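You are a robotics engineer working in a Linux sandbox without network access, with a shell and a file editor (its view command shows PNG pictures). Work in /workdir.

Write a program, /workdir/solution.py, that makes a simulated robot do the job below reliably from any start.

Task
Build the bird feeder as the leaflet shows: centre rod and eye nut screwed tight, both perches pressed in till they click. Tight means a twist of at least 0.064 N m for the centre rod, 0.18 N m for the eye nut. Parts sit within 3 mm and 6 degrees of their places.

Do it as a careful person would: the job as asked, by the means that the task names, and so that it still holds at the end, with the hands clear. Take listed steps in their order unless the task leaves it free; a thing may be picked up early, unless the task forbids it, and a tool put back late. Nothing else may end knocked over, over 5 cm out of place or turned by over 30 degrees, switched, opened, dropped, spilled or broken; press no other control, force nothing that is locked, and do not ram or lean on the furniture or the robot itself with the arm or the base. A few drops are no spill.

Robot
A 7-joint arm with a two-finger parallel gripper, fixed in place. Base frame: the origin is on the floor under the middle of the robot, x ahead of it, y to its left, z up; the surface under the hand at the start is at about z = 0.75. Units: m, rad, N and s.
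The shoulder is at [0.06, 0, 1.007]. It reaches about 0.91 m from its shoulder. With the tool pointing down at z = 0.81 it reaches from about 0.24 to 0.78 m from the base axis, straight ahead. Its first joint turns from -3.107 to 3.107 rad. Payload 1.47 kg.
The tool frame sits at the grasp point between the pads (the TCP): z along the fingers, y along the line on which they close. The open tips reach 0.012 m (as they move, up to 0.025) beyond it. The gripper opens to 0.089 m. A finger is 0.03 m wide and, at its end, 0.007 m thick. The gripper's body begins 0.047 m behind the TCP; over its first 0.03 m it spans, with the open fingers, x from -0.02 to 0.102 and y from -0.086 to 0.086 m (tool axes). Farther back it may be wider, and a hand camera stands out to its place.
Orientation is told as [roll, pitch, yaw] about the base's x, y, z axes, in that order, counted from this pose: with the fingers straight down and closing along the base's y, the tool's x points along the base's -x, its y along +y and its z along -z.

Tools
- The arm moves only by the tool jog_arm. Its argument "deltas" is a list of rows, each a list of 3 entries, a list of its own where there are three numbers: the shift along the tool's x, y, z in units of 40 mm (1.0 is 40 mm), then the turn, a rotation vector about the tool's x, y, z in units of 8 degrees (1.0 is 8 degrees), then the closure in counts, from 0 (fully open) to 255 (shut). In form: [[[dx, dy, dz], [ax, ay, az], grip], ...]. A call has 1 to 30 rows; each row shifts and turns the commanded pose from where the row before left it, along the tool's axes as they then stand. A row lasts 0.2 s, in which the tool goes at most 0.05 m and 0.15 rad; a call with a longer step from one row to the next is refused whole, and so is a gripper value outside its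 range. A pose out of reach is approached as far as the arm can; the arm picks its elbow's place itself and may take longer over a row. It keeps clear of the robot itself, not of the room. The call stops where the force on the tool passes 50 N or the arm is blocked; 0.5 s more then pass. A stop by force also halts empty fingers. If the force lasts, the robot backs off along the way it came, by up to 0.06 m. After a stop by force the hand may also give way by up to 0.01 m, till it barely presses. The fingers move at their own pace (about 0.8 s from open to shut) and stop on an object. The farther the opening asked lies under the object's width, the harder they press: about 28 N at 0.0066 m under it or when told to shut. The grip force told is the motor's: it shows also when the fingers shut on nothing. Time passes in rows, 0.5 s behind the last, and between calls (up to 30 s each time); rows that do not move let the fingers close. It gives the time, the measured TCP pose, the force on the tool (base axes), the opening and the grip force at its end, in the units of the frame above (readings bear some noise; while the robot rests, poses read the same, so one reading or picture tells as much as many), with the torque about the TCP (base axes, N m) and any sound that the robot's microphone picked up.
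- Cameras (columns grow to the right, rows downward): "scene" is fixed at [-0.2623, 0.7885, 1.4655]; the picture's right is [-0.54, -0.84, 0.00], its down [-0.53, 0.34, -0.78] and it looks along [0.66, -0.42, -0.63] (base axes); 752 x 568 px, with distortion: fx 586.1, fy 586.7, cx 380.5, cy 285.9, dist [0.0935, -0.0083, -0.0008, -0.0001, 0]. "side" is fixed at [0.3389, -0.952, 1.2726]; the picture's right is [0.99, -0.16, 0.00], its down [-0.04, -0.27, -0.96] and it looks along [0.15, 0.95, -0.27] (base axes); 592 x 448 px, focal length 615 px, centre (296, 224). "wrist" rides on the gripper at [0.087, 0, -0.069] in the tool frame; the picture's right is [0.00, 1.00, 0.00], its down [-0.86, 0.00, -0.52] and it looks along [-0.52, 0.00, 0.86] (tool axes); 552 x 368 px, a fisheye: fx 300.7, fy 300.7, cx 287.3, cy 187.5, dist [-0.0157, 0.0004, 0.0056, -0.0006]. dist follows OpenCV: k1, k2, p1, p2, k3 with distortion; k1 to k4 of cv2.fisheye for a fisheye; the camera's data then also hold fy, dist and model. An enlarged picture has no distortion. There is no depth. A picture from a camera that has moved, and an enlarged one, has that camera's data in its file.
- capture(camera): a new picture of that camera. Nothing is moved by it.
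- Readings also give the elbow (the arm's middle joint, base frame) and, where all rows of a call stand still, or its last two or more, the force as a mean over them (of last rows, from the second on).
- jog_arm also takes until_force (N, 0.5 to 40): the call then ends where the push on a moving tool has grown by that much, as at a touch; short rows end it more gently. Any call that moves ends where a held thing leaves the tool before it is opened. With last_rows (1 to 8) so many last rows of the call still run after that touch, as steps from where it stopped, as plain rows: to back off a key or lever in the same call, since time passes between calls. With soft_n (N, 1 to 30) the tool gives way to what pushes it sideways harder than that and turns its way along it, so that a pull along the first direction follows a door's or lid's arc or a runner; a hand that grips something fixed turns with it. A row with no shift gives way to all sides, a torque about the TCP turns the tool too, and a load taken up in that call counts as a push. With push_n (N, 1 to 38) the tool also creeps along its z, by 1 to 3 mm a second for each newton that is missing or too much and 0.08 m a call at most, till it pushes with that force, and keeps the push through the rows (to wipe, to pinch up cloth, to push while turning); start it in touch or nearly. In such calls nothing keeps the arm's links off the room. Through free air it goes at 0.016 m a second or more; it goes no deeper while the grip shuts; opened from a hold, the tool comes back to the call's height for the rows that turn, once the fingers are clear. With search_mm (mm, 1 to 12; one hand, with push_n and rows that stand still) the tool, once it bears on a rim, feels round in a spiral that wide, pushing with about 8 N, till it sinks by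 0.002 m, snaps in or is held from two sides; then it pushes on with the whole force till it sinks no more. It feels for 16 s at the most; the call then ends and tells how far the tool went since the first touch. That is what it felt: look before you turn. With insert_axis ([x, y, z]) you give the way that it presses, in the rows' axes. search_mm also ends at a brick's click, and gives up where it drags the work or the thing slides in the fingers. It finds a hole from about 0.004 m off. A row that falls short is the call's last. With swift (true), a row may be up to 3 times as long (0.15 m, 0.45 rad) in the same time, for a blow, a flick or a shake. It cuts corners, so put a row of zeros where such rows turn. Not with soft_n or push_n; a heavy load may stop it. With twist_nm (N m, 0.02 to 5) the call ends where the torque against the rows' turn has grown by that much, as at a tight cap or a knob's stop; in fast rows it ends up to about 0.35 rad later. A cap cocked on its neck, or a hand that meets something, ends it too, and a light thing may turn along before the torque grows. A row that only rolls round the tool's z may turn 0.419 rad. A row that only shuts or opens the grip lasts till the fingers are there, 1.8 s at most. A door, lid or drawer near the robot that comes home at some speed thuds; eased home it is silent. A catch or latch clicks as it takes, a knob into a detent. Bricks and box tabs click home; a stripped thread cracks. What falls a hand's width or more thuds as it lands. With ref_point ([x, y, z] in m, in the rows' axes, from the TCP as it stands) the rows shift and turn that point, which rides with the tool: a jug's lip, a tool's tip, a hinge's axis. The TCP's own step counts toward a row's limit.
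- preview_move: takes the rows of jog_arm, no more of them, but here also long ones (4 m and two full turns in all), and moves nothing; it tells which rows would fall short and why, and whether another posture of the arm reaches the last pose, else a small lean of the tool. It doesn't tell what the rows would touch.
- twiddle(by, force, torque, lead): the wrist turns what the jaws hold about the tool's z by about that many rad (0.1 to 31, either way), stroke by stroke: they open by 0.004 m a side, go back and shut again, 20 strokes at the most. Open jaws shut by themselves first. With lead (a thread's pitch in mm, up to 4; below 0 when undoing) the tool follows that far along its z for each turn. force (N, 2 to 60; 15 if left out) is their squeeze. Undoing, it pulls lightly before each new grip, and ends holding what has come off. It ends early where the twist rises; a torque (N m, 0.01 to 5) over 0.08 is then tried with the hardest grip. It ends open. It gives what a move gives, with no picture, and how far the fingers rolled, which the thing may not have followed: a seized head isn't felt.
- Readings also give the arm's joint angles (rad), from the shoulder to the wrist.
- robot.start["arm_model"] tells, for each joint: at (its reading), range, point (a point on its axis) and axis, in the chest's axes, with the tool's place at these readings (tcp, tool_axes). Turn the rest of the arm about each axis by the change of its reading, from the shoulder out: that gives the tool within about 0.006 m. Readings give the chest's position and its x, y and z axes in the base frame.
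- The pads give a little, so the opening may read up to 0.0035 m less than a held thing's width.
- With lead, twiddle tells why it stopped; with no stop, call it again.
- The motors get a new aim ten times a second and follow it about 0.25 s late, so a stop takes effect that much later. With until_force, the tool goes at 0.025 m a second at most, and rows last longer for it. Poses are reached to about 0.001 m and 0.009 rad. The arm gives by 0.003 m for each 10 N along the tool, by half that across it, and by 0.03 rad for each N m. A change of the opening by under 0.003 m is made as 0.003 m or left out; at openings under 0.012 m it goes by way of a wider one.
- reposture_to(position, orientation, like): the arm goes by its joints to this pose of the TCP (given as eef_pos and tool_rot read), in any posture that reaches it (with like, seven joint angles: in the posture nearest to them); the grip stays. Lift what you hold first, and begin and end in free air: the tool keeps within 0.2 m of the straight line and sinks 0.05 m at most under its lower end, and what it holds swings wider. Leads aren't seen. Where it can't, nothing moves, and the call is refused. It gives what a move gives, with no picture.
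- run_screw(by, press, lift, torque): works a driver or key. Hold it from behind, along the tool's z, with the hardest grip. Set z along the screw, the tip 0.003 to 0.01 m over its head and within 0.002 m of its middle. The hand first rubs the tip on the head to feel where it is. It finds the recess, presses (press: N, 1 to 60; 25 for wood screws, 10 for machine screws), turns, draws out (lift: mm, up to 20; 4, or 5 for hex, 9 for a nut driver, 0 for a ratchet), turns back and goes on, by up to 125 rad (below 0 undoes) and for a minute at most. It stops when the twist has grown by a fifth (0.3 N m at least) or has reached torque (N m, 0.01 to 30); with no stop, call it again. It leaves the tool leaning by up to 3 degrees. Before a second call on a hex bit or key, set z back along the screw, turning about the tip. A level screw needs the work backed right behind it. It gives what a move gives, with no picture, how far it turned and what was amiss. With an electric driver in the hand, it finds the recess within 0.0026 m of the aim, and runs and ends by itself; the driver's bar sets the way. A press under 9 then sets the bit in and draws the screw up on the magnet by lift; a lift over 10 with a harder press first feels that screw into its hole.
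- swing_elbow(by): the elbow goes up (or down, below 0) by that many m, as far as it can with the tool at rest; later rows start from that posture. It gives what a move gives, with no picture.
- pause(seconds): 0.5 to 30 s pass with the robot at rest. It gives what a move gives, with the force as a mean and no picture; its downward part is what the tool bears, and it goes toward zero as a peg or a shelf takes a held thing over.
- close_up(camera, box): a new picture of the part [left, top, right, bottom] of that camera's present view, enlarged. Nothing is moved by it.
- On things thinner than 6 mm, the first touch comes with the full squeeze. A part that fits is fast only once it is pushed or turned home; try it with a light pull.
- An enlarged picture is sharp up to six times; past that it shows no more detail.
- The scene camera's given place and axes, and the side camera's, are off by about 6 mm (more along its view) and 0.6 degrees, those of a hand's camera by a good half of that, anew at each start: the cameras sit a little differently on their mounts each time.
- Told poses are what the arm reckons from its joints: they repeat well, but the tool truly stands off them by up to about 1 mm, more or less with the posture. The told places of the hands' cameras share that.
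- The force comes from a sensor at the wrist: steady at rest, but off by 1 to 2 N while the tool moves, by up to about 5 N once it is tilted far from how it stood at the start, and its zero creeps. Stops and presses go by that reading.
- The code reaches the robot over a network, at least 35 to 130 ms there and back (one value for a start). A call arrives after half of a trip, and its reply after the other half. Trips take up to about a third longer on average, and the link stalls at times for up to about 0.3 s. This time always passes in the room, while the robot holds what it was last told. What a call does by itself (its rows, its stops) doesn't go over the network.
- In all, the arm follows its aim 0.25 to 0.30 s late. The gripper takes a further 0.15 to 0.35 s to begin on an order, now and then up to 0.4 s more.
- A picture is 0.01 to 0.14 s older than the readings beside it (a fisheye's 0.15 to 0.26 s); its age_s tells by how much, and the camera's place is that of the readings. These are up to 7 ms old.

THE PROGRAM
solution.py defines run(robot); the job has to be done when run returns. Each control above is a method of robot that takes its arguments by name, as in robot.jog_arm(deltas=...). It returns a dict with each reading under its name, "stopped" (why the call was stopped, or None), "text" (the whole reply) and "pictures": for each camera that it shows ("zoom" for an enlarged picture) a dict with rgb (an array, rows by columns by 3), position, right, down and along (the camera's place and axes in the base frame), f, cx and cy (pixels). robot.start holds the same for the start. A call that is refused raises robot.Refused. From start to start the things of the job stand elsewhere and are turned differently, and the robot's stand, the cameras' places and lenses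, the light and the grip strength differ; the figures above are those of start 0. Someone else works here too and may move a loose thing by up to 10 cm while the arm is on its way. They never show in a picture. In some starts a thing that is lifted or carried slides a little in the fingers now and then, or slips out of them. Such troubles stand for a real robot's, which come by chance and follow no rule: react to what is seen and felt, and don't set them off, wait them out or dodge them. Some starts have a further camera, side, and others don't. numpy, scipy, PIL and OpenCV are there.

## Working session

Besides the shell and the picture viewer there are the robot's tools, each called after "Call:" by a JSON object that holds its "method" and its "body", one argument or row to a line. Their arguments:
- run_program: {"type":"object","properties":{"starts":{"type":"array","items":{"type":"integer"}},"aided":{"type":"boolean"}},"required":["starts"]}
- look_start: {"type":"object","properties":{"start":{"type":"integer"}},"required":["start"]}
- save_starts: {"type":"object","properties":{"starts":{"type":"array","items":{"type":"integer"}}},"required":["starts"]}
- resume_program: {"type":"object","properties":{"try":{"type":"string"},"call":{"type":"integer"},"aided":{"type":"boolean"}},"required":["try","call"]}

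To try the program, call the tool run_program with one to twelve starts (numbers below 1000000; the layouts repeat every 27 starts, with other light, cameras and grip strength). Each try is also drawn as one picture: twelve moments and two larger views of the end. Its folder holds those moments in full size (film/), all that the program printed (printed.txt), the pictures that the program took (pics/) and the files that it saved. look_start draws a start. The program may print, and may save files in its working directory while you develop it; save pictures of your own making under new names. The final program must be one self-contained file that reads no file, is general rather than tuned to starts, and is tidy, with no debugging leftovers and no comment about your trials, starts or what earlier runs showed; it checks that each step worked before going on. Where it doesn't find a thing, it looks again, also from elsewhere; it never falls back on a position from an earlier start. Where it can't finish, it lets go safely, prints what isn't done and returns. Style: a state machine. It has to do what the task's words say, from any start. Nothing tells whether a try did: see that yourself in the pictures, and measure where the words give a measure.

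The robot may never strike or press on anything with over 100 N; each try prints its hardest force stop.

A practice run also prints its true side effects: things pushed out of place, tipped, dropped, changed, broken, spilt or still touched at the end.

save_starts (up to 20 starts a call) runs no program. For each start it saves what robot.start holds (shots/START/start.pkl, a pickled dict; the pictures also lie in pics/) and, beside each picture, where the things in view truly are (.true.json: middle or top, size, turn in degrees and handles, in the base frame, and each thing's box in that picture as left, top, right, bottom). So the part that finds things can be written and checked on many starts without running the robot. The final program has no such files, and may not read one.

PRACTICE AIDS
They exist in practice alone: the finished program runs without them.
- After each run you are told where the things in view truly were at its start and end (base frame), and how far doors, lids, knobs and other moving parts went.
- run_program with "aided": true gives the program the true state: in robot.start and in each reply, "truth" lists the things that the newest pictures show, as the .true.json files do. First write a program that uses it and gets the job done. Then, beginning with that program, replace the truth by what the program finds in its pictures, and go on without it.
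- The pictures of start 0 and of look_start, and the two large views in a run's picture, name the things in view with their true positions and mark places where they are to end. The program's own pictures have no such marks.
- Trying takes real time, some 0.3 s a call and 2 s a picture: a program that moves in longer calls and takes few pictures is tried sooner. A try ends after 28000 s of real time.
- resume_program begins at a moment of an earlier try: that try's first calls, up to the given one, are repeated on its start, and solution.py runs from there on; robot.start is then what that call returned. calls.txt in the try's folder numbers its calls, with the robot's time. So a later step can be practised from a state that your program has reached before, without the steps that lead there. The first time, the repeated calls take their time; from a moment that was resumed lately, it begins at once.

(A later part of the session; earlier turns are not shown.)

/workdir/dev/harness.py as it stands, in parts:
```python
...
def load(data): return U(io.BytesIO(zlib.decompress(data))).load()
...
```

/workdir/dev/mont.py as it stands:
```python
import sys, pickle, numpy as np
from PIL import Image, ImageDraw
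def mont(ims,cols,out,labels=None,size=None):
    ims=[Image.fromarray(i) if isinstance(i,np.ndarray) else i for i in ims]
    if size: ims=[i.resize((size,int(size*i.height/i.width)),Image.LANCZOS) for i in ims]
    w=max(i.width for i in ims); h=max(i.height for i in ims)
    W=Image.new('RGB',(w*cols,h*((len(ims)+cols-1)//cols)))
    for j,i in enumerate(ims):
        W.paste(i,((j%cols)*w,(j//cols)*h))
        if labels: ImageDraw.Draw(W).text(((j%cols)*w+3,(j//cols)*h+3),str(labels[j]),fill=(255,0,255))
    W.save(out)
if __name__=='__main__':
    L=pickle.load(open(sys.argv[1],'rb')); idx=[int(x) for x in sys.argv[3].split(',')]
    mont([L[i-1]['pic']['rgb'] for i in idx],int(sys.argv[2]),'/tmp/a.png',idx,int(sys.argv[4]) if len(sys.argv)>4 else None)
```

```bash
cd /workdir/dev; cat sh.py; ls ../runs/031_start2709 ../runs/031_start2709/film; ls ../runs/031_start2709/pics | tail -30 | tr '\n' ' '; awk 'NR>=760 && NR<=900' ../runs/031_start2709/calls.txt | awk '{printf "%s:%s ", $1, $4}'
```

```text
"""sh.py run first last [size] [cols] -> /tmp/a.png montage of show_ pictures"""
import sys,glob
from PIL import Image
from mont import mont
fs=[f for r in sys.argv[1].split(',') for f in sorted(glob.glob(f'/workdir/runs/{r}/show_*.jpg')) if int(sys.argv[2])<=int(f.split('show_')[1][:4])<=int(sys.argv[3])]
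size=int(sys.argv[4]) if len(sys.argv)>4 else 400
mont([Image.open(f) for f in fs],int(sys.argv[5]) if len(sys.argv)>5 else 4,'/tmp/a.png',[f.split('show_')[1][:4] for f in fs],size); print(len(fs))
../runs/031_start2709:
calls.txt
film
film.png
pics
printed.txt
solution.py

../runs/031_start2709/film:
00_0s.png
01_53s.png
02_160s.png
03_257s.png
04_401s.png
05_613s.png
06_929s.png
07_1145s.png
08_1411s.png
09_1739s.png
10_2251s.png
11_2705s.png
952_zoom.json 952_zoom.png 953_zoom.json 953_zoom.png 956_zoom.json 956_zoom.png 957_zoom.json 957_zoom.png 962_zoom.json 962_zoom.png 963_zoom.json 963_zoom.png 969_zoom.json 969_zoom.png 975_zoom.json 975_zoom.png 981_zoom.json 981_zoom.png 986_zoom.json 986_zoom.png 987_zoom.json 987_zoom.png 991_zoom.json 991_zoom.png 992_zoom.json 992_zoom.png 995_zoom.json 995_zoom.png 996_zoom.json 996_zoom.png 760:jog_arm 761:jog_arm 762:jog_arm 763:close_up 764:jog_arm 765:jog_arm 766:jog_arm 767:jog_arm 768:close_up 769:close_up 770:jog_arm 771:jog_arm 772:jog_arm 773:close_up 774:close_up 775:jog_arm 776:jog_arm 777:jog_arm 778:jog_arm 779:jog_arm 780:close_up 781:jog_arm 782:jog_arm 783:close_up 784:jog_arm 785:jog_arm 786:jog_arm 787:jog_arm 788:close_up 789:jog_arm 790:jog_arm 791:jog_arm 792:jog_arm 793:close_up 794:close_up 795:jog_arm 796:jog_arm 797:jog_arm 798:close_up 799:close_up 800:jog_arm 801:jog_arm 802:close_up 803:close_up 804:jog_arm 805:jog_arm 806:jog_arm 807:jog_arm 808:jog_arm 809:close_up 810:close_up 811:jog_arm 812:jog_arm 813:jog_arm 814:jog_arm 815:jog_arm 816:close_up 817:jog_arm 818:jog_arm 819:close_up 820:jog_arm 821:jog_arm 822:jog_arm 823:jog_arm 824:close_up 825:jog_arm 826:jog_arm 827:jog_arm 828:jog_arm 829:close_up 830:close_up 831:jog_arm 832:jog_arm 833:jog_arm 834:close_up 835:close_up 836:jog_arm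 837:reposture_to 838:jog_arm 839:jog_arm 840:close_up 841:close_up 842:jog_arm 843:jog_arm 844:jog_arm 845:jog_arm 846:jog_arm 847:close_up 848:close_up 849:jog_arm 850:jog_arm 851:close_up 852:close_up 853:jog_arm 854:jog_arm 855:jog_arm 856:jog_arm 857:close_up 858:close_up 859:jog_arm 860:jog_arm 861:jog_arm 862:jog_arm 863:jog_arm 864:close_up 865:jog_arm 866:reposture_to 867:jog_arm 868:jog_arm 869:close_up 870:jog_arm 871:jog_arm 872:reposture_to 873:jog_arm 874:jog_arm 875:close_up 876:jog_arm 877:jog_arm 878:jog_arm 879:jog_arm 880:close_up 881:close_up 882:jog_arm 883:jog_arm 884:jog_arm 885:close_up 886:close_up 887:jog_arm 888:jog_arm 889:close_up 890:close_up 891:jog_arm 892:jog_arm 893:jog_arm 894:jog_arm 895:close_up 896:close_up 897:jog_arm 898:jog_arm 899:close_up 900:close_up 
```

```bash
cd /workdir/dev; cat src/h_plan.py
```

```text
# ----------------------------------------------------------------------------------------------
# Choosing grips
# ----------------------------------------------------------------------------------------------
Stance = collections.namedtuple("Stance", "cost pose opening")
Plan = collections.namedtuple("Plan", "cost grip take put settled final")


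class Planner:
    """Chooses how to take a part and how to set it down, within reach and clear of all things."""

    STEEPEST = rad(68)
    HOVER = 48

    def __init__(self, arm, bench):
        self.arm, self.bench = arm, bench

    def leaning(self, tools):
        """What the hand's lean costs in these poses."""
        lean = np.arccos(np.clip(-tools[..., 2, 2], -1, 1))
        return np.where(lean < self.STEEPEST, (lean / rad(35)) ** 2 + 1.5 * np.maximum(-tools[..., 2, 0], 0), np.inf)

    def strain(self, tool, rise):
        """The cost of a pose for the arm: without bounds where it is out of reach."""
        low = self.arm.kinematics.solve(tool)
        high = None if low is None else self.arm.kinematics.solve(backed(tool, rise))
        if high is None or abs(high[6] - low[6]) > 1:
            return np.inf
        beyond = np.maximum([0.95 - high[3], abs(low[4]) - 0.8, 0.3 - low[5], abs(low[6]) - 2.5], 0)
        return beyond @ (2, 0.3, 2.5, 1)

    def stance(self, part, grip, pose, margins, rise, bound=np.inf):
        """The best of the equal poses of a part for this grip, with the opening for it, or None.

        The open fingers keep one of the margins from the part, and the hand can draw back so far.
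        """
        things, best = self.bench.things(part), None
        poses = pose @ np.array(part.kind.twins)
        costs = self.leaning(poses @ grip.pose)
        for cost, twin in zip(np.sort(costs), poses[np.argsort(costs)]):
            if cost >= bound - 0.02:
                break
            tool = twin @ grip.pose
            for margin in margins:
                opening = min(round(grip.width + 2 * margin), int(WIDE_OPEN))
                room = self.bench.room(hand_shape(round(grip.width)), tool, things, 8.0)
                for height in range(0, int(rise) + 1, 12):
                    if room >= 0.4:
                        room = self.bench.room(hand_shape(opening), backed(tool, height),
                                               things + [(part.shape, twin)] * (grip.spare and height > 0), room)
                total = cost + 1.5 / room - 1.5 / 8 + 4 / margin - 4 / margins[0] if room >= 0.4 else np.inf
                if total < bound:
                    total += self.strain(tool, rise)
                if total < bound:
                    best, bound = Stance(total, twin, opening), total
                if room > 4:
                    break
        return best

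    def take(self, part, grip, pose, bound=np.inf):
        return self.stance(part, grip._replace(pose=grip.skew @ grip.pose), pose, (8, 5, 3), self.HOVER, bound)

    @staticmethod
    def price(part, grip):
        """The cost of a grip, with more for each like it that has failed."""
        return grip.cost + 3 * sum(np.dot(apart(grip.pose, pose), (1, 40)) < 12 for pose in part.fumbled)

    @staticmethod
    def finishes(part, grip):
        """Whether a grip is fit for putting the part in."""
        return not grip.spare and not (part.twist and grip.pose[2, 2] > -0.999)

    def direct(self, part, pose):
        """The best plan that takes a part from this pose to its place in one grip, or None."""
        best = None
        goal = self.bench.board @ raised(part.place, part.release)
        for grip in sorted(part.kind.plain_grips, key=lambda grip: grip.cost):
            price = self.price(part, grip)
            bound = (np.inf if best is None else best.cost) - price
            take = self.finishes(part, grip) and self.take(part, grip, pose, bound)
            put = take and self.stance(part, grip, goal, (2,), part.rim + 20, bound - take.cost)
            if put:
                best = Plan(price + take.cost + put.cost, grip, take, put, goal, True)
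        return best

    def press(self, part):
        """The tool's pose with the tips of the shut fingers on a perch that is in its place."""
        choices = [(grip.cost + stance.cost, stance.pose @ grip.pose) for grip in FINGERTIPS
                   if (stance := self.stance(part, grip, self.bench.board @ part.place, (0.5,), 36))]
        if not choices:
            raise Setback("it is out of reach")
        return min(choices, key=lambda choice: choice[0])[1]

    def handiness(self, point, room):
        """How good a place with so much room round it is for working there."""
        return room - abs(np.linalg.norm(point[:2]) - 470) / 5

    def spots(self, part):
        """Free places on the board, well apart and within easy reach, the best first."""
        things = self.bench.things(part, BOARD)
        rated = []
        for x, y in itertools.product(range(-360, 361, 20), range(-125, 116, 20)):
            point = apply(self.bench.board, (x, y, 0))
            probes = point + np.outer((5, 60, 120), Z)
            room = min(shape.distance(apply(inverse(pose), probes), 90.0) for shape, pose in things)
            if room > 30:
                rated.append((self.handiness(point, room), point))
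        spots = []
        for _, point in sorted(rated, key=lambda item: -item[0]):
            if len(spots) < 5 and all(np.linalg.norm(point - other) > 80 for other in spots):
                spots.append(point)
        return spots

    def stops(self, part):
        """Where a part can wait for another grip: for each way of resting, a list of stops for each spot."""
        kind, bench, spots = part.kind, self.bench, self.spots(part)

        def free(stops, *ground):
            things = bench.things(part, *ground)
            return [stop for stop in stops if bench.room(kind.shape, stop.settled, things, 3) >= 3]

        def at(spot, rest):
            poses = [shift(spot - apply(pose, kind.shape.centre) * (1, 1, 0)) @ pose
                     for pose in kind.headings(rest, 12)]
            return free([Stop(pose, pose) for pose in poses], BOARD)

        ways = [[at(spot, rest) for spot in spots] for rest in kind.rests]
        ways += [[free([Stop(*bench.board @ np.array(nook))], BOARD, FLOOR, FITTINGS)] for nook in kind.nooks]
        return [[stops for stops in way if stops] for way in ways if any(way)]

    def ease(self, kind, pose, relief=None):
        """For each grip, a lower bound of its cost at this pose; without bounds where the hand would dig in."""
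        tools = (pose @ np.array(kind.twins))[:, None] @ np.array([grip.pose for grip in kind.grips])
        costs, widths = self.leaning(tools), np.array([round(grip.width) for grip in kind.grips])
        for width in set(widths.tolist()):
            chosen = np.isfinite(costs) & (widths == width)
            corners = np.concatenate([hand_shape(width).corners, hand_shape(width + 6).solids[0].corners,
                                      hand_shape(width + 6).solids[1].corners])
            points = corners @ tools[chosen][:, :3, :3].transpose(0, 2, 1) + tools[chosen][:, None, :3, 3]
            ground = self.bench.ground(pose[:3, 3]) if relief is None else relief.heights(points)
            costs[chosen] += np.where((points[..., 2] - ground).min(1) < 0.3, np.inf, 0)
        return costs.min(0)

    def plan(self, part):
        """The first move of the shortest series that brings a part to its place, or None."""
        pose = self.bench.pose(part)
        return self.direct(part, pose) or Detour(self, part).plan(pose)

    def mended(self, part, plan, held):
        """The plan for a part that has slid in the fingers: as before if that still works, else to the easiest stop."""
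        grip = plan.grip._replace(pose=inverse(held))
        put = self.stance(part, grip, plan.put.pose, (2,), 36)
        if put:
            return plan._replace(put=put, settled=plan.settled @ inverse(plan.put.pose) @ put.pose)
        bound = np.inf
        for stop in joined(joined(self.stops(part))):
            put = self.stance(part, grip, stop.put, (4, 2), 36, bound)
            if put:
                bound = put.cost
                plan = plan._replace(put=put, settled=stop.settled @ inverse(stop.put) @ put.pose, final=False)
        return plan

    def behind(self, part, direction):
        """A pose of the shut fingers, as low as can be, from which they can push a part in a direction; or None."""
        bench, hand, thing = self.bench, hand_shape(0), (part.shape, self.bench.pose(part))
        centre, corners = apply(thing[1], part.shape.centre), apply(thing[1], part.shape.corners)
        for height, lean, side in itertools.product(np.arange(corners[:, 2].min() + 1, corners[:, 2].max(), 4),
                                                    rad([0, 20, -20]), SIDES):
            tool = frame((*centre[:2], height + 7 * abs(lean)), side * direction, pointing(heading(direction), lean))
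            tools = [shift(-back * direction) @ tool @ shift(-tip_depth(0) * Z)
                     for back in np.arange(part.shape.radius + 20, 0, -3)]
            touch = next((k for k, tool in enumerate(tools) if bench.room(hand, tool, [thing], 1, False) < -0.5), 0)
            tool = tools[touch - 3]
            if touch > 2 and self.strain(tool, 30) < 3 and all(
                    bench.room(hand, raised(tool, rise), bench.things(), 0.5) >= 0.5 for rise in (0, 12, 30)):
                return tool
        return None

    def shove(self, part):
        """Where to put the shut fingers beside a part, and the shift with which they push it to a freer place."""
        bench, shape, pose = self.bench, part.shape, self.bench.pose(part)
        centre, things = apply(pose, shape.centre), bench.things(part)
        start, rated = bench.room(shape, raised(pose, 1.5), things, 1.0), []
        for direction in ring((0, 0, 0), 1, count=24):
            tool = self.behind(part, direction)
            for way in np.outer(range(12, 121 * (tool is not None), 12), direction):
                ground = bench.ground(centre + way)
                if (bench.room(shape, shift(way + 1.5 * Z) @ pose, things, 1.0) < start - 1
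                        or bench.room(hand_shape(0), shift(way + 7 * direction) @ tool, things, 0.4) < 0.4
                        or ground < min(bench.level, bench.ground(centre))):
                    break
                flat = bench.laid_flat(part.kind, shift(way) @ pose)
                under = [BOARD] * int(ground >= bench.level) + [FLOOR] * int(ground > bench.level)
                overhang = TABLE_EDGE + 70 - apply(inverse(bench.board) @ flat, shape.corners)[:, 1].min()
                room = bench.room(shape, flat, bench.things(part, *under), 30.0, table=False) - max(overhang, 0) / 2
                rating = self.handiness(centre + way, 4 * room) - abs(np.linalg.norm(way) - 40) / 8
                rated.append((rating + 3 * CHANCE.normal(), tool, way + 7 * direction))
        if not rated:
            raise Setback("the fingers can't get at it")
        return max(rated, key=lambda item: item[0])[1:]


class Detour:
    """Finds how to bring a part to its place by way of stops, at each of which it gets a new grip.

    The outlooks have, for each way of resting and each grip, a lower bound of the cost of setting the part down so
    and finishing from there: the first in one more move, the second in two, and so on.
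    """

    MOST_STOPS = 4
    EFFORT = 12000

    def __init__(self, planner, part):
        self.planner, self.part, self.ways = planner, part, planner.stops(part)
        self.prices = np.array([planner.price(part, grip) for grip in part.kind.grips])
        self.relief = Relief(planner.bench.board, planner.bench.things(part))
        self.settings, self.outlets, self.outlooks, self.effort = {}, {}, [], 0
        puts, takes = (np.array([planner.ease(part.kind, way[0][0][k]) for way in self.ways]) for k in (0, 1))
        onward = np.where([planner.finishes(part, grip) for grip in part.kind.grips],
                          planner.ease(part.kind, planner.bench.board @ raised(part.place, part.release)), np.inf)
        while self.ways and len(self.outlooks) < self.MOST_STOPS:
            self.outlooks.append(puts + (takes + onward + self.prices).min(1, keepdims=True))
            onward = self.outlooks[-1].min(0)

    def plan(self, pose):
        """The best first move of a series with as few stops as can be, or None."""
        for later in range(len(self.outlooks)):
            self.effort = 0
            plans = list(itertools.islice(self.moves(pose, later), 6))
            if plans:
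                return min(plans, key=lambda plan: plan.cost)
        return None

    def moves(self, pose, later):
        """The moves from a pose to a stop after which so many later stops are enough."""
        part, planner = self.part, self.planner
        costs = self.prices + self.outlooks[later].min(0)
        costs += planner.ease(part.kind, pose, self.relief)
        for index in np.argsort(costs)[:min(150, np.isfinite(costs).sum())]:
            grip = part.kind.grips[index]
            self.effort += 1
            take = self.effort < self.EFFORT and planner.take(part, grip, pose)
            if take and (index, later) not in self.settings:
                self.settings[index, later] = self.setting(index, later)
            if take and self.settings[index, later]:
                cost, put, settled = self.settings[index, later]
                yield Plan(self.prices[index] + take.cost + cost, grip, take, put, settled, False)

    def setting(self, index, later):
        """How to set the part down in a grip so that it can go on: the cost, the stance and the pose it settles in."""
        grip, costs = self.part.kind.grips[index], self.outlooks[later][:, index]
        for way in np.argsort(costs)[:np.isfinite(costs).sum()]:
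            for stops in self.ways[way]:
                self.effort += len(stops)
                puts = [(put, stop) for stop in stops
                        if (put := self.planner.stance(self.part, grip, stop.put, (4, 2), 36))]
                for put, stop in sorted(puts, key=lambda pair: pair[0].cost):
                    if self.goes_on(stop, later):
                        cost = put.cost + costs[way] - self.planner.leaning(put.pose @ grip.pose)
                        return cost, put, stop.settled @ inverse(stop.put) @ put.pose
        self.outlooks[later][:, index] = np.inf
        return None

    def goes_on(self, stop, later):
        """Whether the part can be brought from a stop to its place with so many later stops."""
        if (id(stop), later) not in self.outlets:
            self.outlets[id(stop), later] = (next(self.moves(stop.settled, later - 1), None) if later
                                             else self.planner.direct(self.part, stop.settled))
        return self.outlets[id(stop), later] is not None
```

```bash
cd /workdir/dev; cat > pv.py <<'EOF'
"""pv.py run first last [size] [cols] [step] -> /tmp/a.png montage of the hand camera's pictures"""
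import sys,glob,json,os
from PIL import Image
from mont import mont
a,b=int(sys.argv[2]),int(sys.argv[3])
fs=sorted((int(os.path.basename(f).split('_')[0]),f) for f in glob.glob(f'/workdir/runs/{sys.argv[1]}/pics/*.png'))
fs=[(n,f) for n,f in fs if a<=n<=b and json.load(open(f[:-3]+'json'))['position'][2]<1.25][::int(sys.argv[6]) if len(sys.argv)>6 else 1]
mont([Image.open(f) for n,f in fs],int(sys.argv[5]) if len(sys.argv)>5 else 6,'/tmp/a.png',[str(n) for n,f in fs],int(sys.argv[4]) if len(sys.argv)>4 else 240); print(len(fs))
EOF
python3 pv.py 031_start2709 815 1010 220 7; cp /tmp/a.png /tmp/b.png; python3 pv.py 031_start2715 1350 1573 220 7
```

```text
59
42
```

View /tmp/b.png

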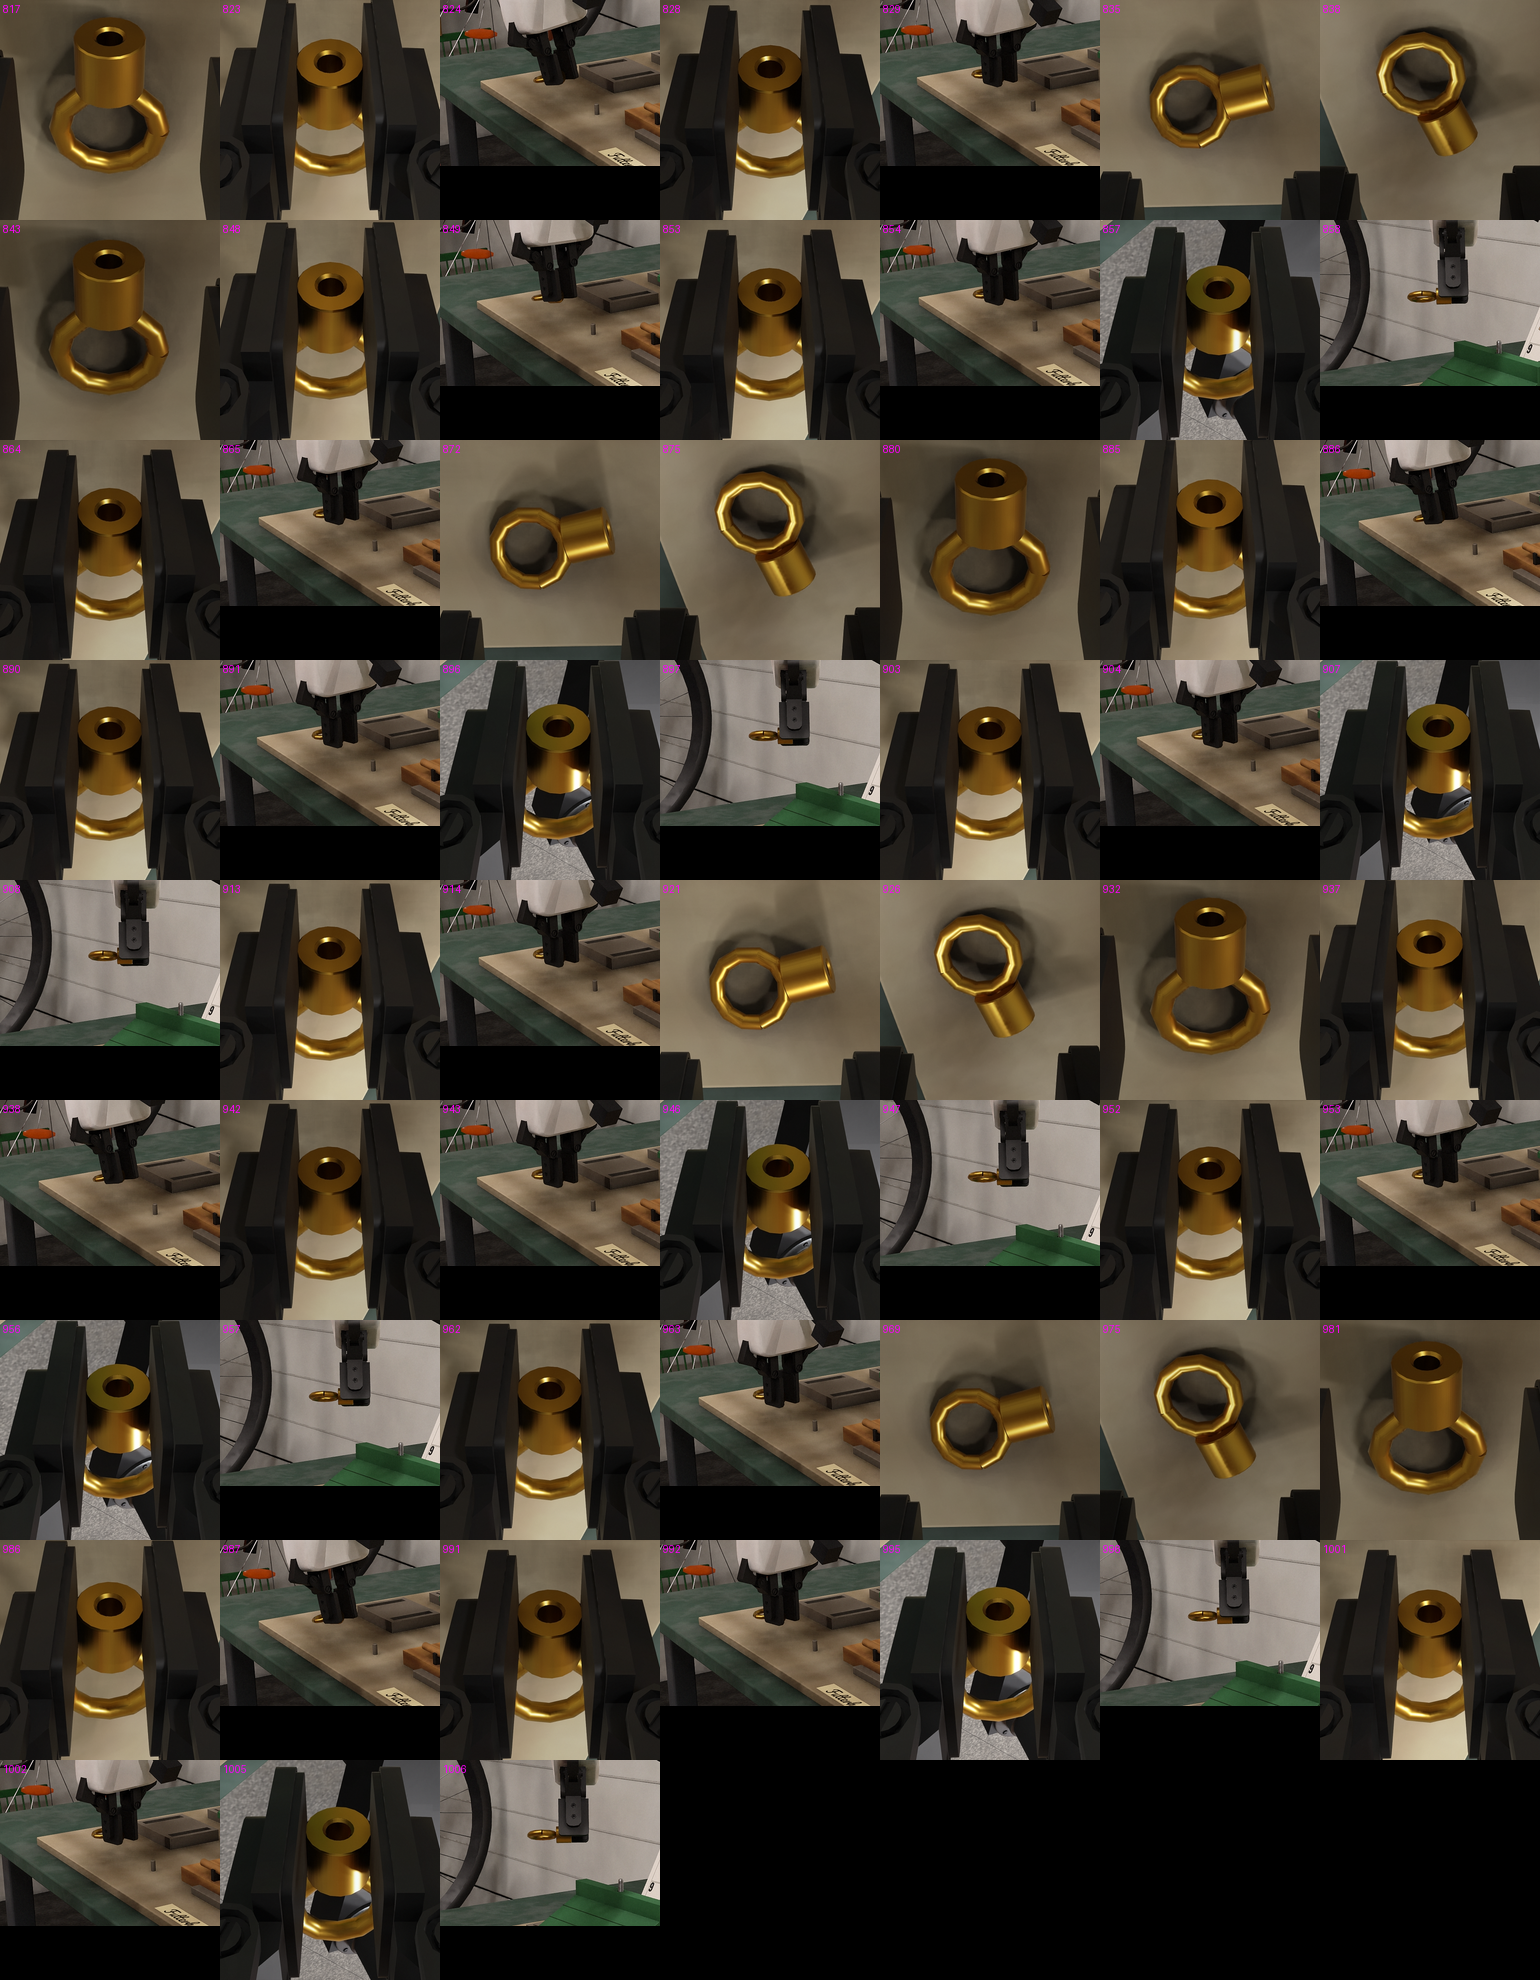

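View /tmp/a.png

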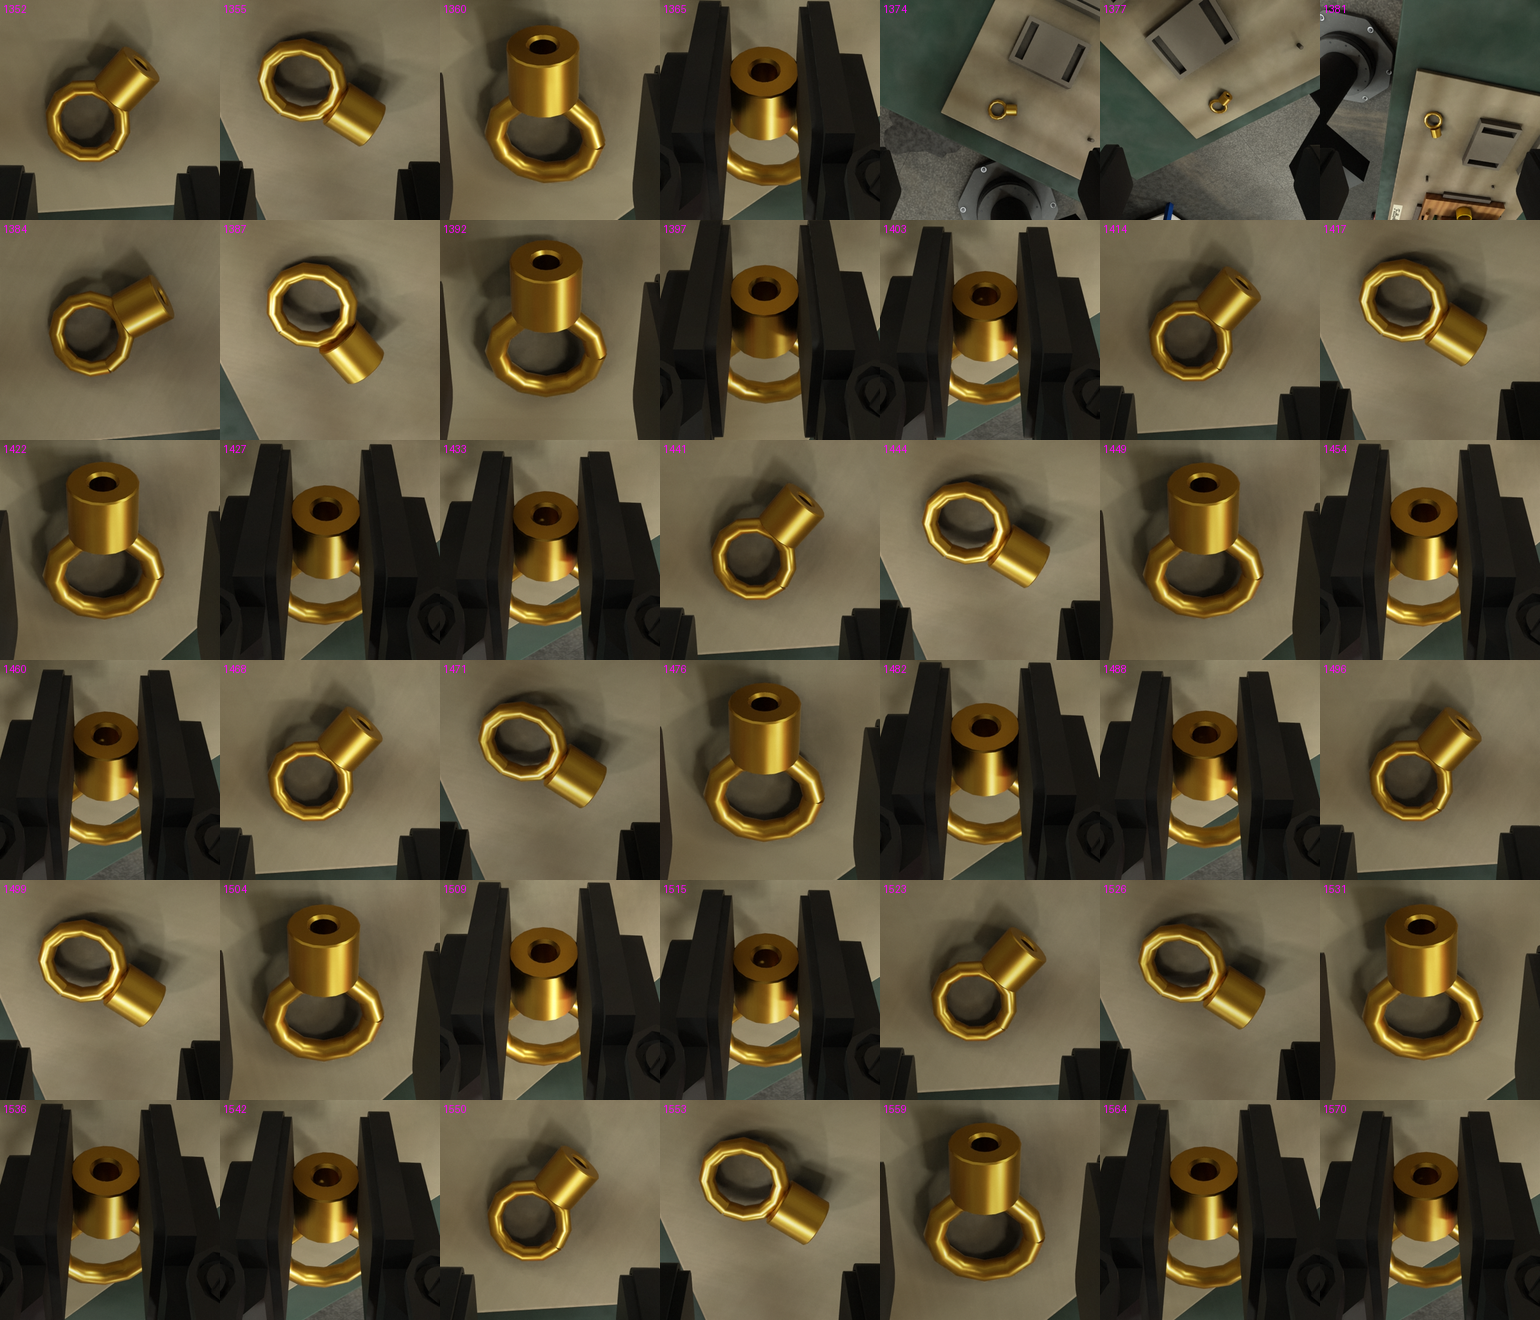

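```bash
cd /workdir/dev; cat data.py; grep -n "NUT\b" src/b_shapes.py src/f_world.py; sed -n '/^Grip\b/,$p' src/b_shapes.py
```

```text
from core import *
def views_of(run, b, calls):
    pm=picmap(run); out=[]
    for c in calls:
        p=pic(pm[c]); told=frame(np.array(p['position'])*1000,p['down'],p['along'])
        fingers=Shape(); fingers.solids=hand_shape(89).solids[:12]
        out.append(View(p,b.eyes.correction,[(fingers,told@inverse(b.eyes.mount))]))
    return out
def lastck(run,call,st='*'):
    fs=[f for f in sorted(glob.glob(f'/workdir/runs/{run}/ck_*_{st}.bin')) if int(os.path.basename(f)[3:7])<=call]
    return load(open(fs[-1],'rb').read())[0]
DROPS=[('024_start15',[74],[87,90],(285,427,768)),('024_start21',[75],[101,186],(336,336,853)),('024_start16',[313],[319,331,336],(323,489,777)),('024_start25',[233],[227,230],(206,605,813))]
src/b_shapes.py:279:NUT = Kind(nut_shape(), "gold", turns_about(Z, 2), NUT_RESTS, joined(
src/b_shapes.py:342:            Part("eye nut", NUT, shift(0, 0, 139.5), 14, 6, twist=0.18)]
Grip = collections.namedtuple("Grip", "pose width cost point skew spare", defaults=[np.eye(4), False])
Mark = collections.namedtuple("Mark", "about facing hollow rim")
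Stop = collections.namedtuple("Stop", "put settled")


def joined(lists):
    return [item for items in lists for item in items]


def grips(across, width, point, lean=0, depth=0.0, aside=0.0, cost=0.0):
    """The two tool poses, in a part's frame, whose pads close along `across` on a point.

    The point lies `depth` behind the tips and `aside` off the pads' middle. Without lean (degrees), the
    fingers point down the part's z, or along its x if they close along z.
    """
    upright = frame(point, across, -Z if abs(across[2]) < 0.5 else X)
    pose = upright @ turn(Y * rad(lean)) @ shift(aside, 0, depth - tip_depth(width))
    return [Grip(pose, width, cost, point), Grip(pose @ HALF_TURN, width, cost, point)]


def corner_grips(across, width, corner, lean, cost=0.0):
    """Grips by the place of the pads' lowest corner, or without lean by the middle of their tips."""
    return grips(across, width, corner, lean, aside=16 * np.sign(lean), cost=cost)


FULL = [(9, 0, 0), (4.5, 0, 1)]
SCANT = FULL + [(2, 0, 3)] + [(depth, side * (16 - depth), 8 / depth) for depth in (3.5, 2.3, 1.5) for side in SIDES]


def spare_grips(across, width, points, holds=SCANT, cost=2.0):
    """Grips from all round on points, of which the first are the best, for a part that lies awkwardly.

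    Each hold gives a depth, how far aside, and a cost.
    """
    return [grip._replace(spare=True) for rank, point in enumerate(points) for lean in range(0, 360, 15)
            for depth, aside, more in holds
            for grip in grips(across, width, point, lean, depth, aside, cost + 0.4 * rank + more)]


class Kind:
    """A sort of part: its shape and colour, the turns that leave it alike, how it rests, and its grips.

    A round part has an axis. A mark tells apart two poses with the same outline. A part that can't stand on its
    end by itself has nooks on the board that hold it up.
    """

    def __init__(self, shape, colour, twins, rests, grips, axis=None, mark=None, nooks=()):
        self.shape, self.colour, self.twins, self.offered = shape, colour, twins, grips
        self.plain_grips = [grip for grip in grips if not grip.spare]
        self.rests = [raised(rest, -apply(rest, shape.corners)[:, 2].min()) for rest in rests]
        self.axis, self.mark, self.nooks = axis, mark, nooks

    def grips(self):
        """The plain grips, and those of the spare ones in which nothing but the pads comes near the part."""
        return [grip for grip in self.offered if not grip.spare
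                or hand_shape(round(grip.width + 4)).room(self.shape, inverse(grip.pose), 1.0) >= 1.0]

    def headings(self, rest, count):
        """A resting pose turned about the vertical, in all the ways that differ."""
        poses = []
        for pose in turns_about(Z, count):
            if not any(self.error(pose @ rest, other)[1] < 0.01 for other in poses):
                poses.append(pose @ rest)
        return poses

    def error(self, pose, place):
        """How far the part's middle is from that of a place, and how much it is turned from it."""
        likeness = max(np.trace(place[:3, :3].T @ pose[:3, :3] @ twin[:3, :3]) for twin in self.twins)
        distance = np.linalg.norm(apply(pose, self.shape.centre) - apply(place, self.shape.centre))
        return distance, np.arccos(np.clip((likeness - 1) / 2, -1, 1))

    def squared(self, pose):
        """The same pose, with a round part rolled so that its y is level."""
        if self.axis is None:
            return pose
        return pose @ turn(self.axis * np.arctan2(-pose[2, 1], pose[2, :3] @ np.cross(self.axis, Y)))


def turns_about(axis, count):
    return [turn(axis * 2 * np.pi * k / count) for k in range(count)]


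def slab_twins(height):
    return [about(height / 2 * Z, np.pi * axis) for axis in (0 * X, Z, X, Y)]


def on_end(slot, yaw, length, height, leans):
    """The nook of a slab that stands on its end in a slot; it is let go at the first lean and sinks to the second."""
    upright = shift(-height / 2, 0, length / 2) @ turn(Y * rad(90))
    return Stop(*(shift(*slot) @ turn(Z * rad(yaw)) @ turn(-X * rad(lean)) @ upright for lean in leans))


UPRIGHT, ON_SIDE, ON_END = np.eye(4), turn(X * rad(90)), turn(-Y * rad(90))

ROD = Kind(rod_shape(), "grey", turns_about(Z, 24), [UPRIGHT, ON_SIDE],
           grips(Y, 12, (0, 0, 80)) + spare_grips(Y, 12, np.outer((60, 78, 42, 95, 25), Z)), axis=Z)

WEDGE_RESTS = [UPRIGHT, ON_END, ON_SIDE, turn(X * rad(124.6)), DOWN]
WEDGE = Kind(wedge_shape(), "wood", turns_about(Z, 2), WEDGE_RESTS, joined(
    [corner_grips(Y, 36, (x, 0, 6.5), lean, cost=x / 60) for x in (22, 30, 37) for lean in (15, 25, 35, 45)]
    + [grips(Y, 36, (x, 0, 6), cost=x / 40) for x in (0, 25)]
    + [grips(Y, 36, (x, 0, 14), lean, depth=6, cost=1) for x, lean in ((24, 70), (24, 90), (24, 135), (0, 180))]
    + [grips(Z, 36, (x, 0, 18), side * lean, depth=depth, cost=1)
       for side in SIDES for x, lean, depth in ((-24, 45, 4), (-24, 60, 4), (0, 90, 2), (0, 90, 8))]
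    + [spare_grips(Y, 36, [(0, 0, 11), (20, 0, 11), (36, 0, 11)], FULL),
       spare_grips(Z, 36, [(14, 0, 18), (34, 0, 18)], FULL)]))

GABLE_RESTS = [UPRIGHT, DOWN, ON_END, inverse(ON_END)] + [turn(X * rad(tilt)) for tilt in (90, -90, 149.8, -149.8)]
GROOVES = Mark(HALF_TURN, X, *(np.array([(6, side * y, z) for z in range(35, 86, 5) for side in SIDES for y in ys])
                               for ys in ((33, 34, 35), (27, 29, 39, 41))))
GABLE = Kind(gable_shape(), "wood", [UPRIGHT], GABLE_RESTS, joined(
    [grips(X, 12, (0, y, z), lean, cost=abs(y) / 60 + (z - 80) / 30)
     for y in (-18, 0, 18) for z in (80, 86, 92) for lean in (-20, 0, 20)]
    + [grips(X, 12, (0, y, z), lean, cost=2) for y in (-15, 0, 15) for z in (66, 78) for lean in (-40, -30, 30, 40)]
    + [spare_grips(X, 12, [(0, 0, 55), *ring((0, 0, 55), 28, X, 8)], FULL[:1]),
       spare_grips(Y, 60, [(0, 0, 3), (0, 0, 6), (3, 0, 5), (-3, 0, 5)])]), mark=GROOVES)

PANE = Kind(Shape().box(0, 0, 0, 107, 3, 60), "blue", slab_twins(60), [ON_SIDE], joined(
    [corner_grips(Y, 3, (x, 0, z), lean, cost=abs(x) / 60 + (z - 40) / 20 + 2 * (lean > 36))
     for x in (0, 14, 22, 28) for z in (40, 45, 50) for lean in (0, 12, 24, 36, 48)]
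    + [spare_grips(Y, 3, [(0, 0, 30), (20, 0, 30), (0, 0, 48), (40, 0, 30), (25, 0, 48), (42, 0, 48)], FULL[:1]),
       spare_grips(Z, 60, [(x, y, 30) for x in (0, 18, 36) for y in (0, 1.1)])]),
    nooks=[on_end((x, 59 * np.cos(rad(yaw)), 6), yaw, 107, 60, (6, 15)) for x in (0, -25, 25) for yaw in (0, 180)])

TROUGH = Kind(Shape().box(0, 0, 0, 124, 6, 28), "green", slab_twins(28), [UPRIGHT, ON_SIDE], joined(
    [grips(Y, 6, (x, 0, 10 + 16 * np.sin(rad(lean))), lean, cost=(x - 66) / 4)
     for x in (66, 68, 70) for lean in (15, 20, 25, 30)]
    + [spare_grips(Y, 6, [(x, 0, z) for x in (0, 25, 50) for z in (14, 20)], FULL),
       spare_grips(Z, 28, [(x, y, 14) for x in (0, 22, 44) for y in (0, 2.4)])]),
    nooks=[on_end((x, -10, 4), yaw, 124, 28, (10, 28)) for x in (-255, -335) for yaw in (90, -90)])

MOUTH = Mark(shift(0, 0, 32) @ DOWN, Z, np.concatenate([ring(32 * Z, radius) for radius in (4, 8, 12)]),
             ring(32 * Z, 15.5))
CUP = Kind(cup_shape(), "gold", turns_about(Z, 24), [UPRIGHT, ON_SIDE, DOWN], joined(
    [grips(Y, 34, (0, 0, 14))]
    + [corner_grips(Y, 34, (x, 0, 11.5), lean, cost=0.3)
       for x, lean in ((15, 15), (13, 28), (11, 36), (8, 45), (5, 54), (3, 62))]
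    + [grips(Y, 34, (0, 0, 16), lean, depth=depth) for lean, depth in ((90, 9), (135, 4), (180, 4))]
    + [grips(Z, 32, (0, 0, 16), depth=9, cost=0.5), spare_grips(Y, 34, np.outer((16, 24, 8), Z), FULL)]),
    axis=Z, mark=MOUTH)

PERCH = Kind(Shape().cylinder(-85 * X, 85 * X, 4.5), "wood",
             [half @ roll for half in turns_about(Z, 2) for roll in turns_about(X, 36)], [UPRIGHT],
             grips(Y, 9, (0, 0, 0), depth=6) + grips(Y, 9, (0, 0, 0), depth=3.5, cost=1)
             + spare_grips(Y, 9, np.outer((0, 25, 50, 72), X)), axis=X)
FINGERTIPS = grips(X, 0, (0, 0, 0), depth=-4.5) + grips(Y, 0, (0, 0, 0), depth=-4.5, cost=2)

ROOF = Kind(roof_shape(), "green", turns_about(Z, 2), [UPRIGHT, ON_END, turn(-X * rad(138))], [
    grip._replace(skew=about(41.5 * Z, X * rad(skew)))
    for x in (0, 20, 40, 60) for lean in (0, 12, 24, 36) for skew in (0, -7, 7, -14, 14)
    for grip in corner_grips(Y, 16, (x, 0, 41.5), lean, cost=x / 40 + abs(skew) / 2)]
    + spare_grips(Y, 16, [(x, 0, 48) for x in (0, 35, 68)], FULL[1:])
    + spare_grips((0, 0.504, 0.864), 5.6, [(x, 45, 14.4) for x in (0, 30, -30, 62, -62)], FULL))

NUT_RESTS = [UPRIGHT, turn(X * rad(102.5)), ON_SIDE] + [ON_SIDE @ turn(Z * rad(side * 27)) for side in SIDES]
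NUT = Kind(nut_shape(), "gold", turns_about(Z, 2), NUT_RESTS, joined(
    [grips(Y, 5.6, (0, 0, 19))]
    + [grips(X, 32.8, (0, 0, 30.3), lean, depth=edge, aside=edge - 16, cost=5 - edge)
       for lean in (35, 42, 50, 58, 65) for edge in (3.2, 4, 5)]
    + [grips((np.cos(roll), np.sin(roll), 0), 18, (0, 0, -3), 90, depth=depth, cost=7 - depth)
       for roll in rad([-15, 0, 15]) for depth in (7, 4)]
    + [spare_grips(across, 18, [8 * Z], [(7, 0, 0), *SCANT[1:5]]) for across in ring((0, 0, 0), 1, count=12)[:6]]
    + [spare_grips(X, 32.8, [30.3 * Z], SCANT[:5]), spare_grips(Y, 5.6, [30.3 * Z], FULL),
       spare_grips(Z, 46.7, [23.35 * Z], SCANT[:2] + SCANT[3:5] + [(5, side * 7, 0.7) for side in SIDES])]))


class Part:
    """One part: where it is to end, and where it is thought to be, both in the board's frame.

    On its way down it can first touch at `entry` above its place, and it is let go at `release` above it.
    A part with a thread is tight at `twist`, in N m. In a seat it can tilt by about `sway` degrees round its x.
    """

    def __init__(self, name, kind, place, entry, release=0.0, rack=None, twist=0.0):
        self.name, self.kind, self.shape = name, kind, kind.shape
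        self.place, self.release, self.rim, self.twist = place, release, entry - release, twist
        self.pose = self.rack = rack
        self.sway = 0.1 if kind is TROUGH else 3.0
        self.fast = self.fitted = self.doubted = False
        self.fumbled = []

    def offset(self):
        return apply(self.pose, self.shape.centre) - apply(self.place, self.shape.centre)

    def near(self, pose, seat):
        """Whether a pose is about that of a seat, which is the part's place or its rack."""
        return seat is not None and np.less(self.kind.error(pose, seat), (20, np.inf if self.twist else rad(12))).all()

    def seats(self):
        return [self.place] if self.rack is None else [self.place, self.rack]

    def seated(self, pose):
        return any(self.near(pose, seat) for seat in self.seats())

    def engaged(self):
        """Whether it has been put on its thread or its clips."""
        return np.linalg.norm(self.offset()[:2]) < 4 and self.offset()[2] < self.release + 3

    def sits(self):
        distance, angle = self.kind.error(self.pose, self.place)
        return distance < 2.4 and angle < rad(5)


def kit():
    """The parts in the leaflet's order."""
    return [Part("centre rod", ROD, shift(0, 0, 6.5), 15, 6, rack=shift(-175, -105, 0), twist=0.064),
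            Part("seed wedge", WEDGE, shift(0, 0, 6), 147, 7),
            Part("first gable wall", GABLE, shift(56, 0, 6) @ HALF_TURN, 12, rack=shift(-255, -10, 4) @ HALF_TURN),
            Part("second gable wall", GABLE, shift(-56, 0, 6), 12, rack=shift(-335, -10, 4)),
            Part("first pane", PANE, shift(0, 34, 32), 69, rack=shift(-295, 83, 4)),
            Part("second pane", PANE, shift(0, -34, 32), 69, rack=shift(-295, 123, 4)),
            Part("first trough board", TROUGH, shift(0, 59, 6), 12, 5, rack=shift(300, -95, 4)),
            Part("second trough board", TROUGH, shift(0, -59, 6), 12, 5, rack=shift(300, -135, 4)),
            Part("first seed cup", CUP, shift(94, 0, 6), 12, 1),
            Part("second seed cup", CUP, shift(-94, 0, 6), 12, 1),
            Part("first perch", PERCH, shift(0, 84.2, 30.5), 6.5, 3.5, rack=shift(310, -9, 12.5)),
            Part("second perch", PERCH, shift(0, -84.2, 30.5), 6.5, 3.5, rack=shift(310, -45, 12.5)),
            Part("roof", ROOF, shift(0, 0, 82.3), 38),
            Part("eye nut", NUT, shift(0, 0, 139.5), 14, 6, twist=0.18)]
```

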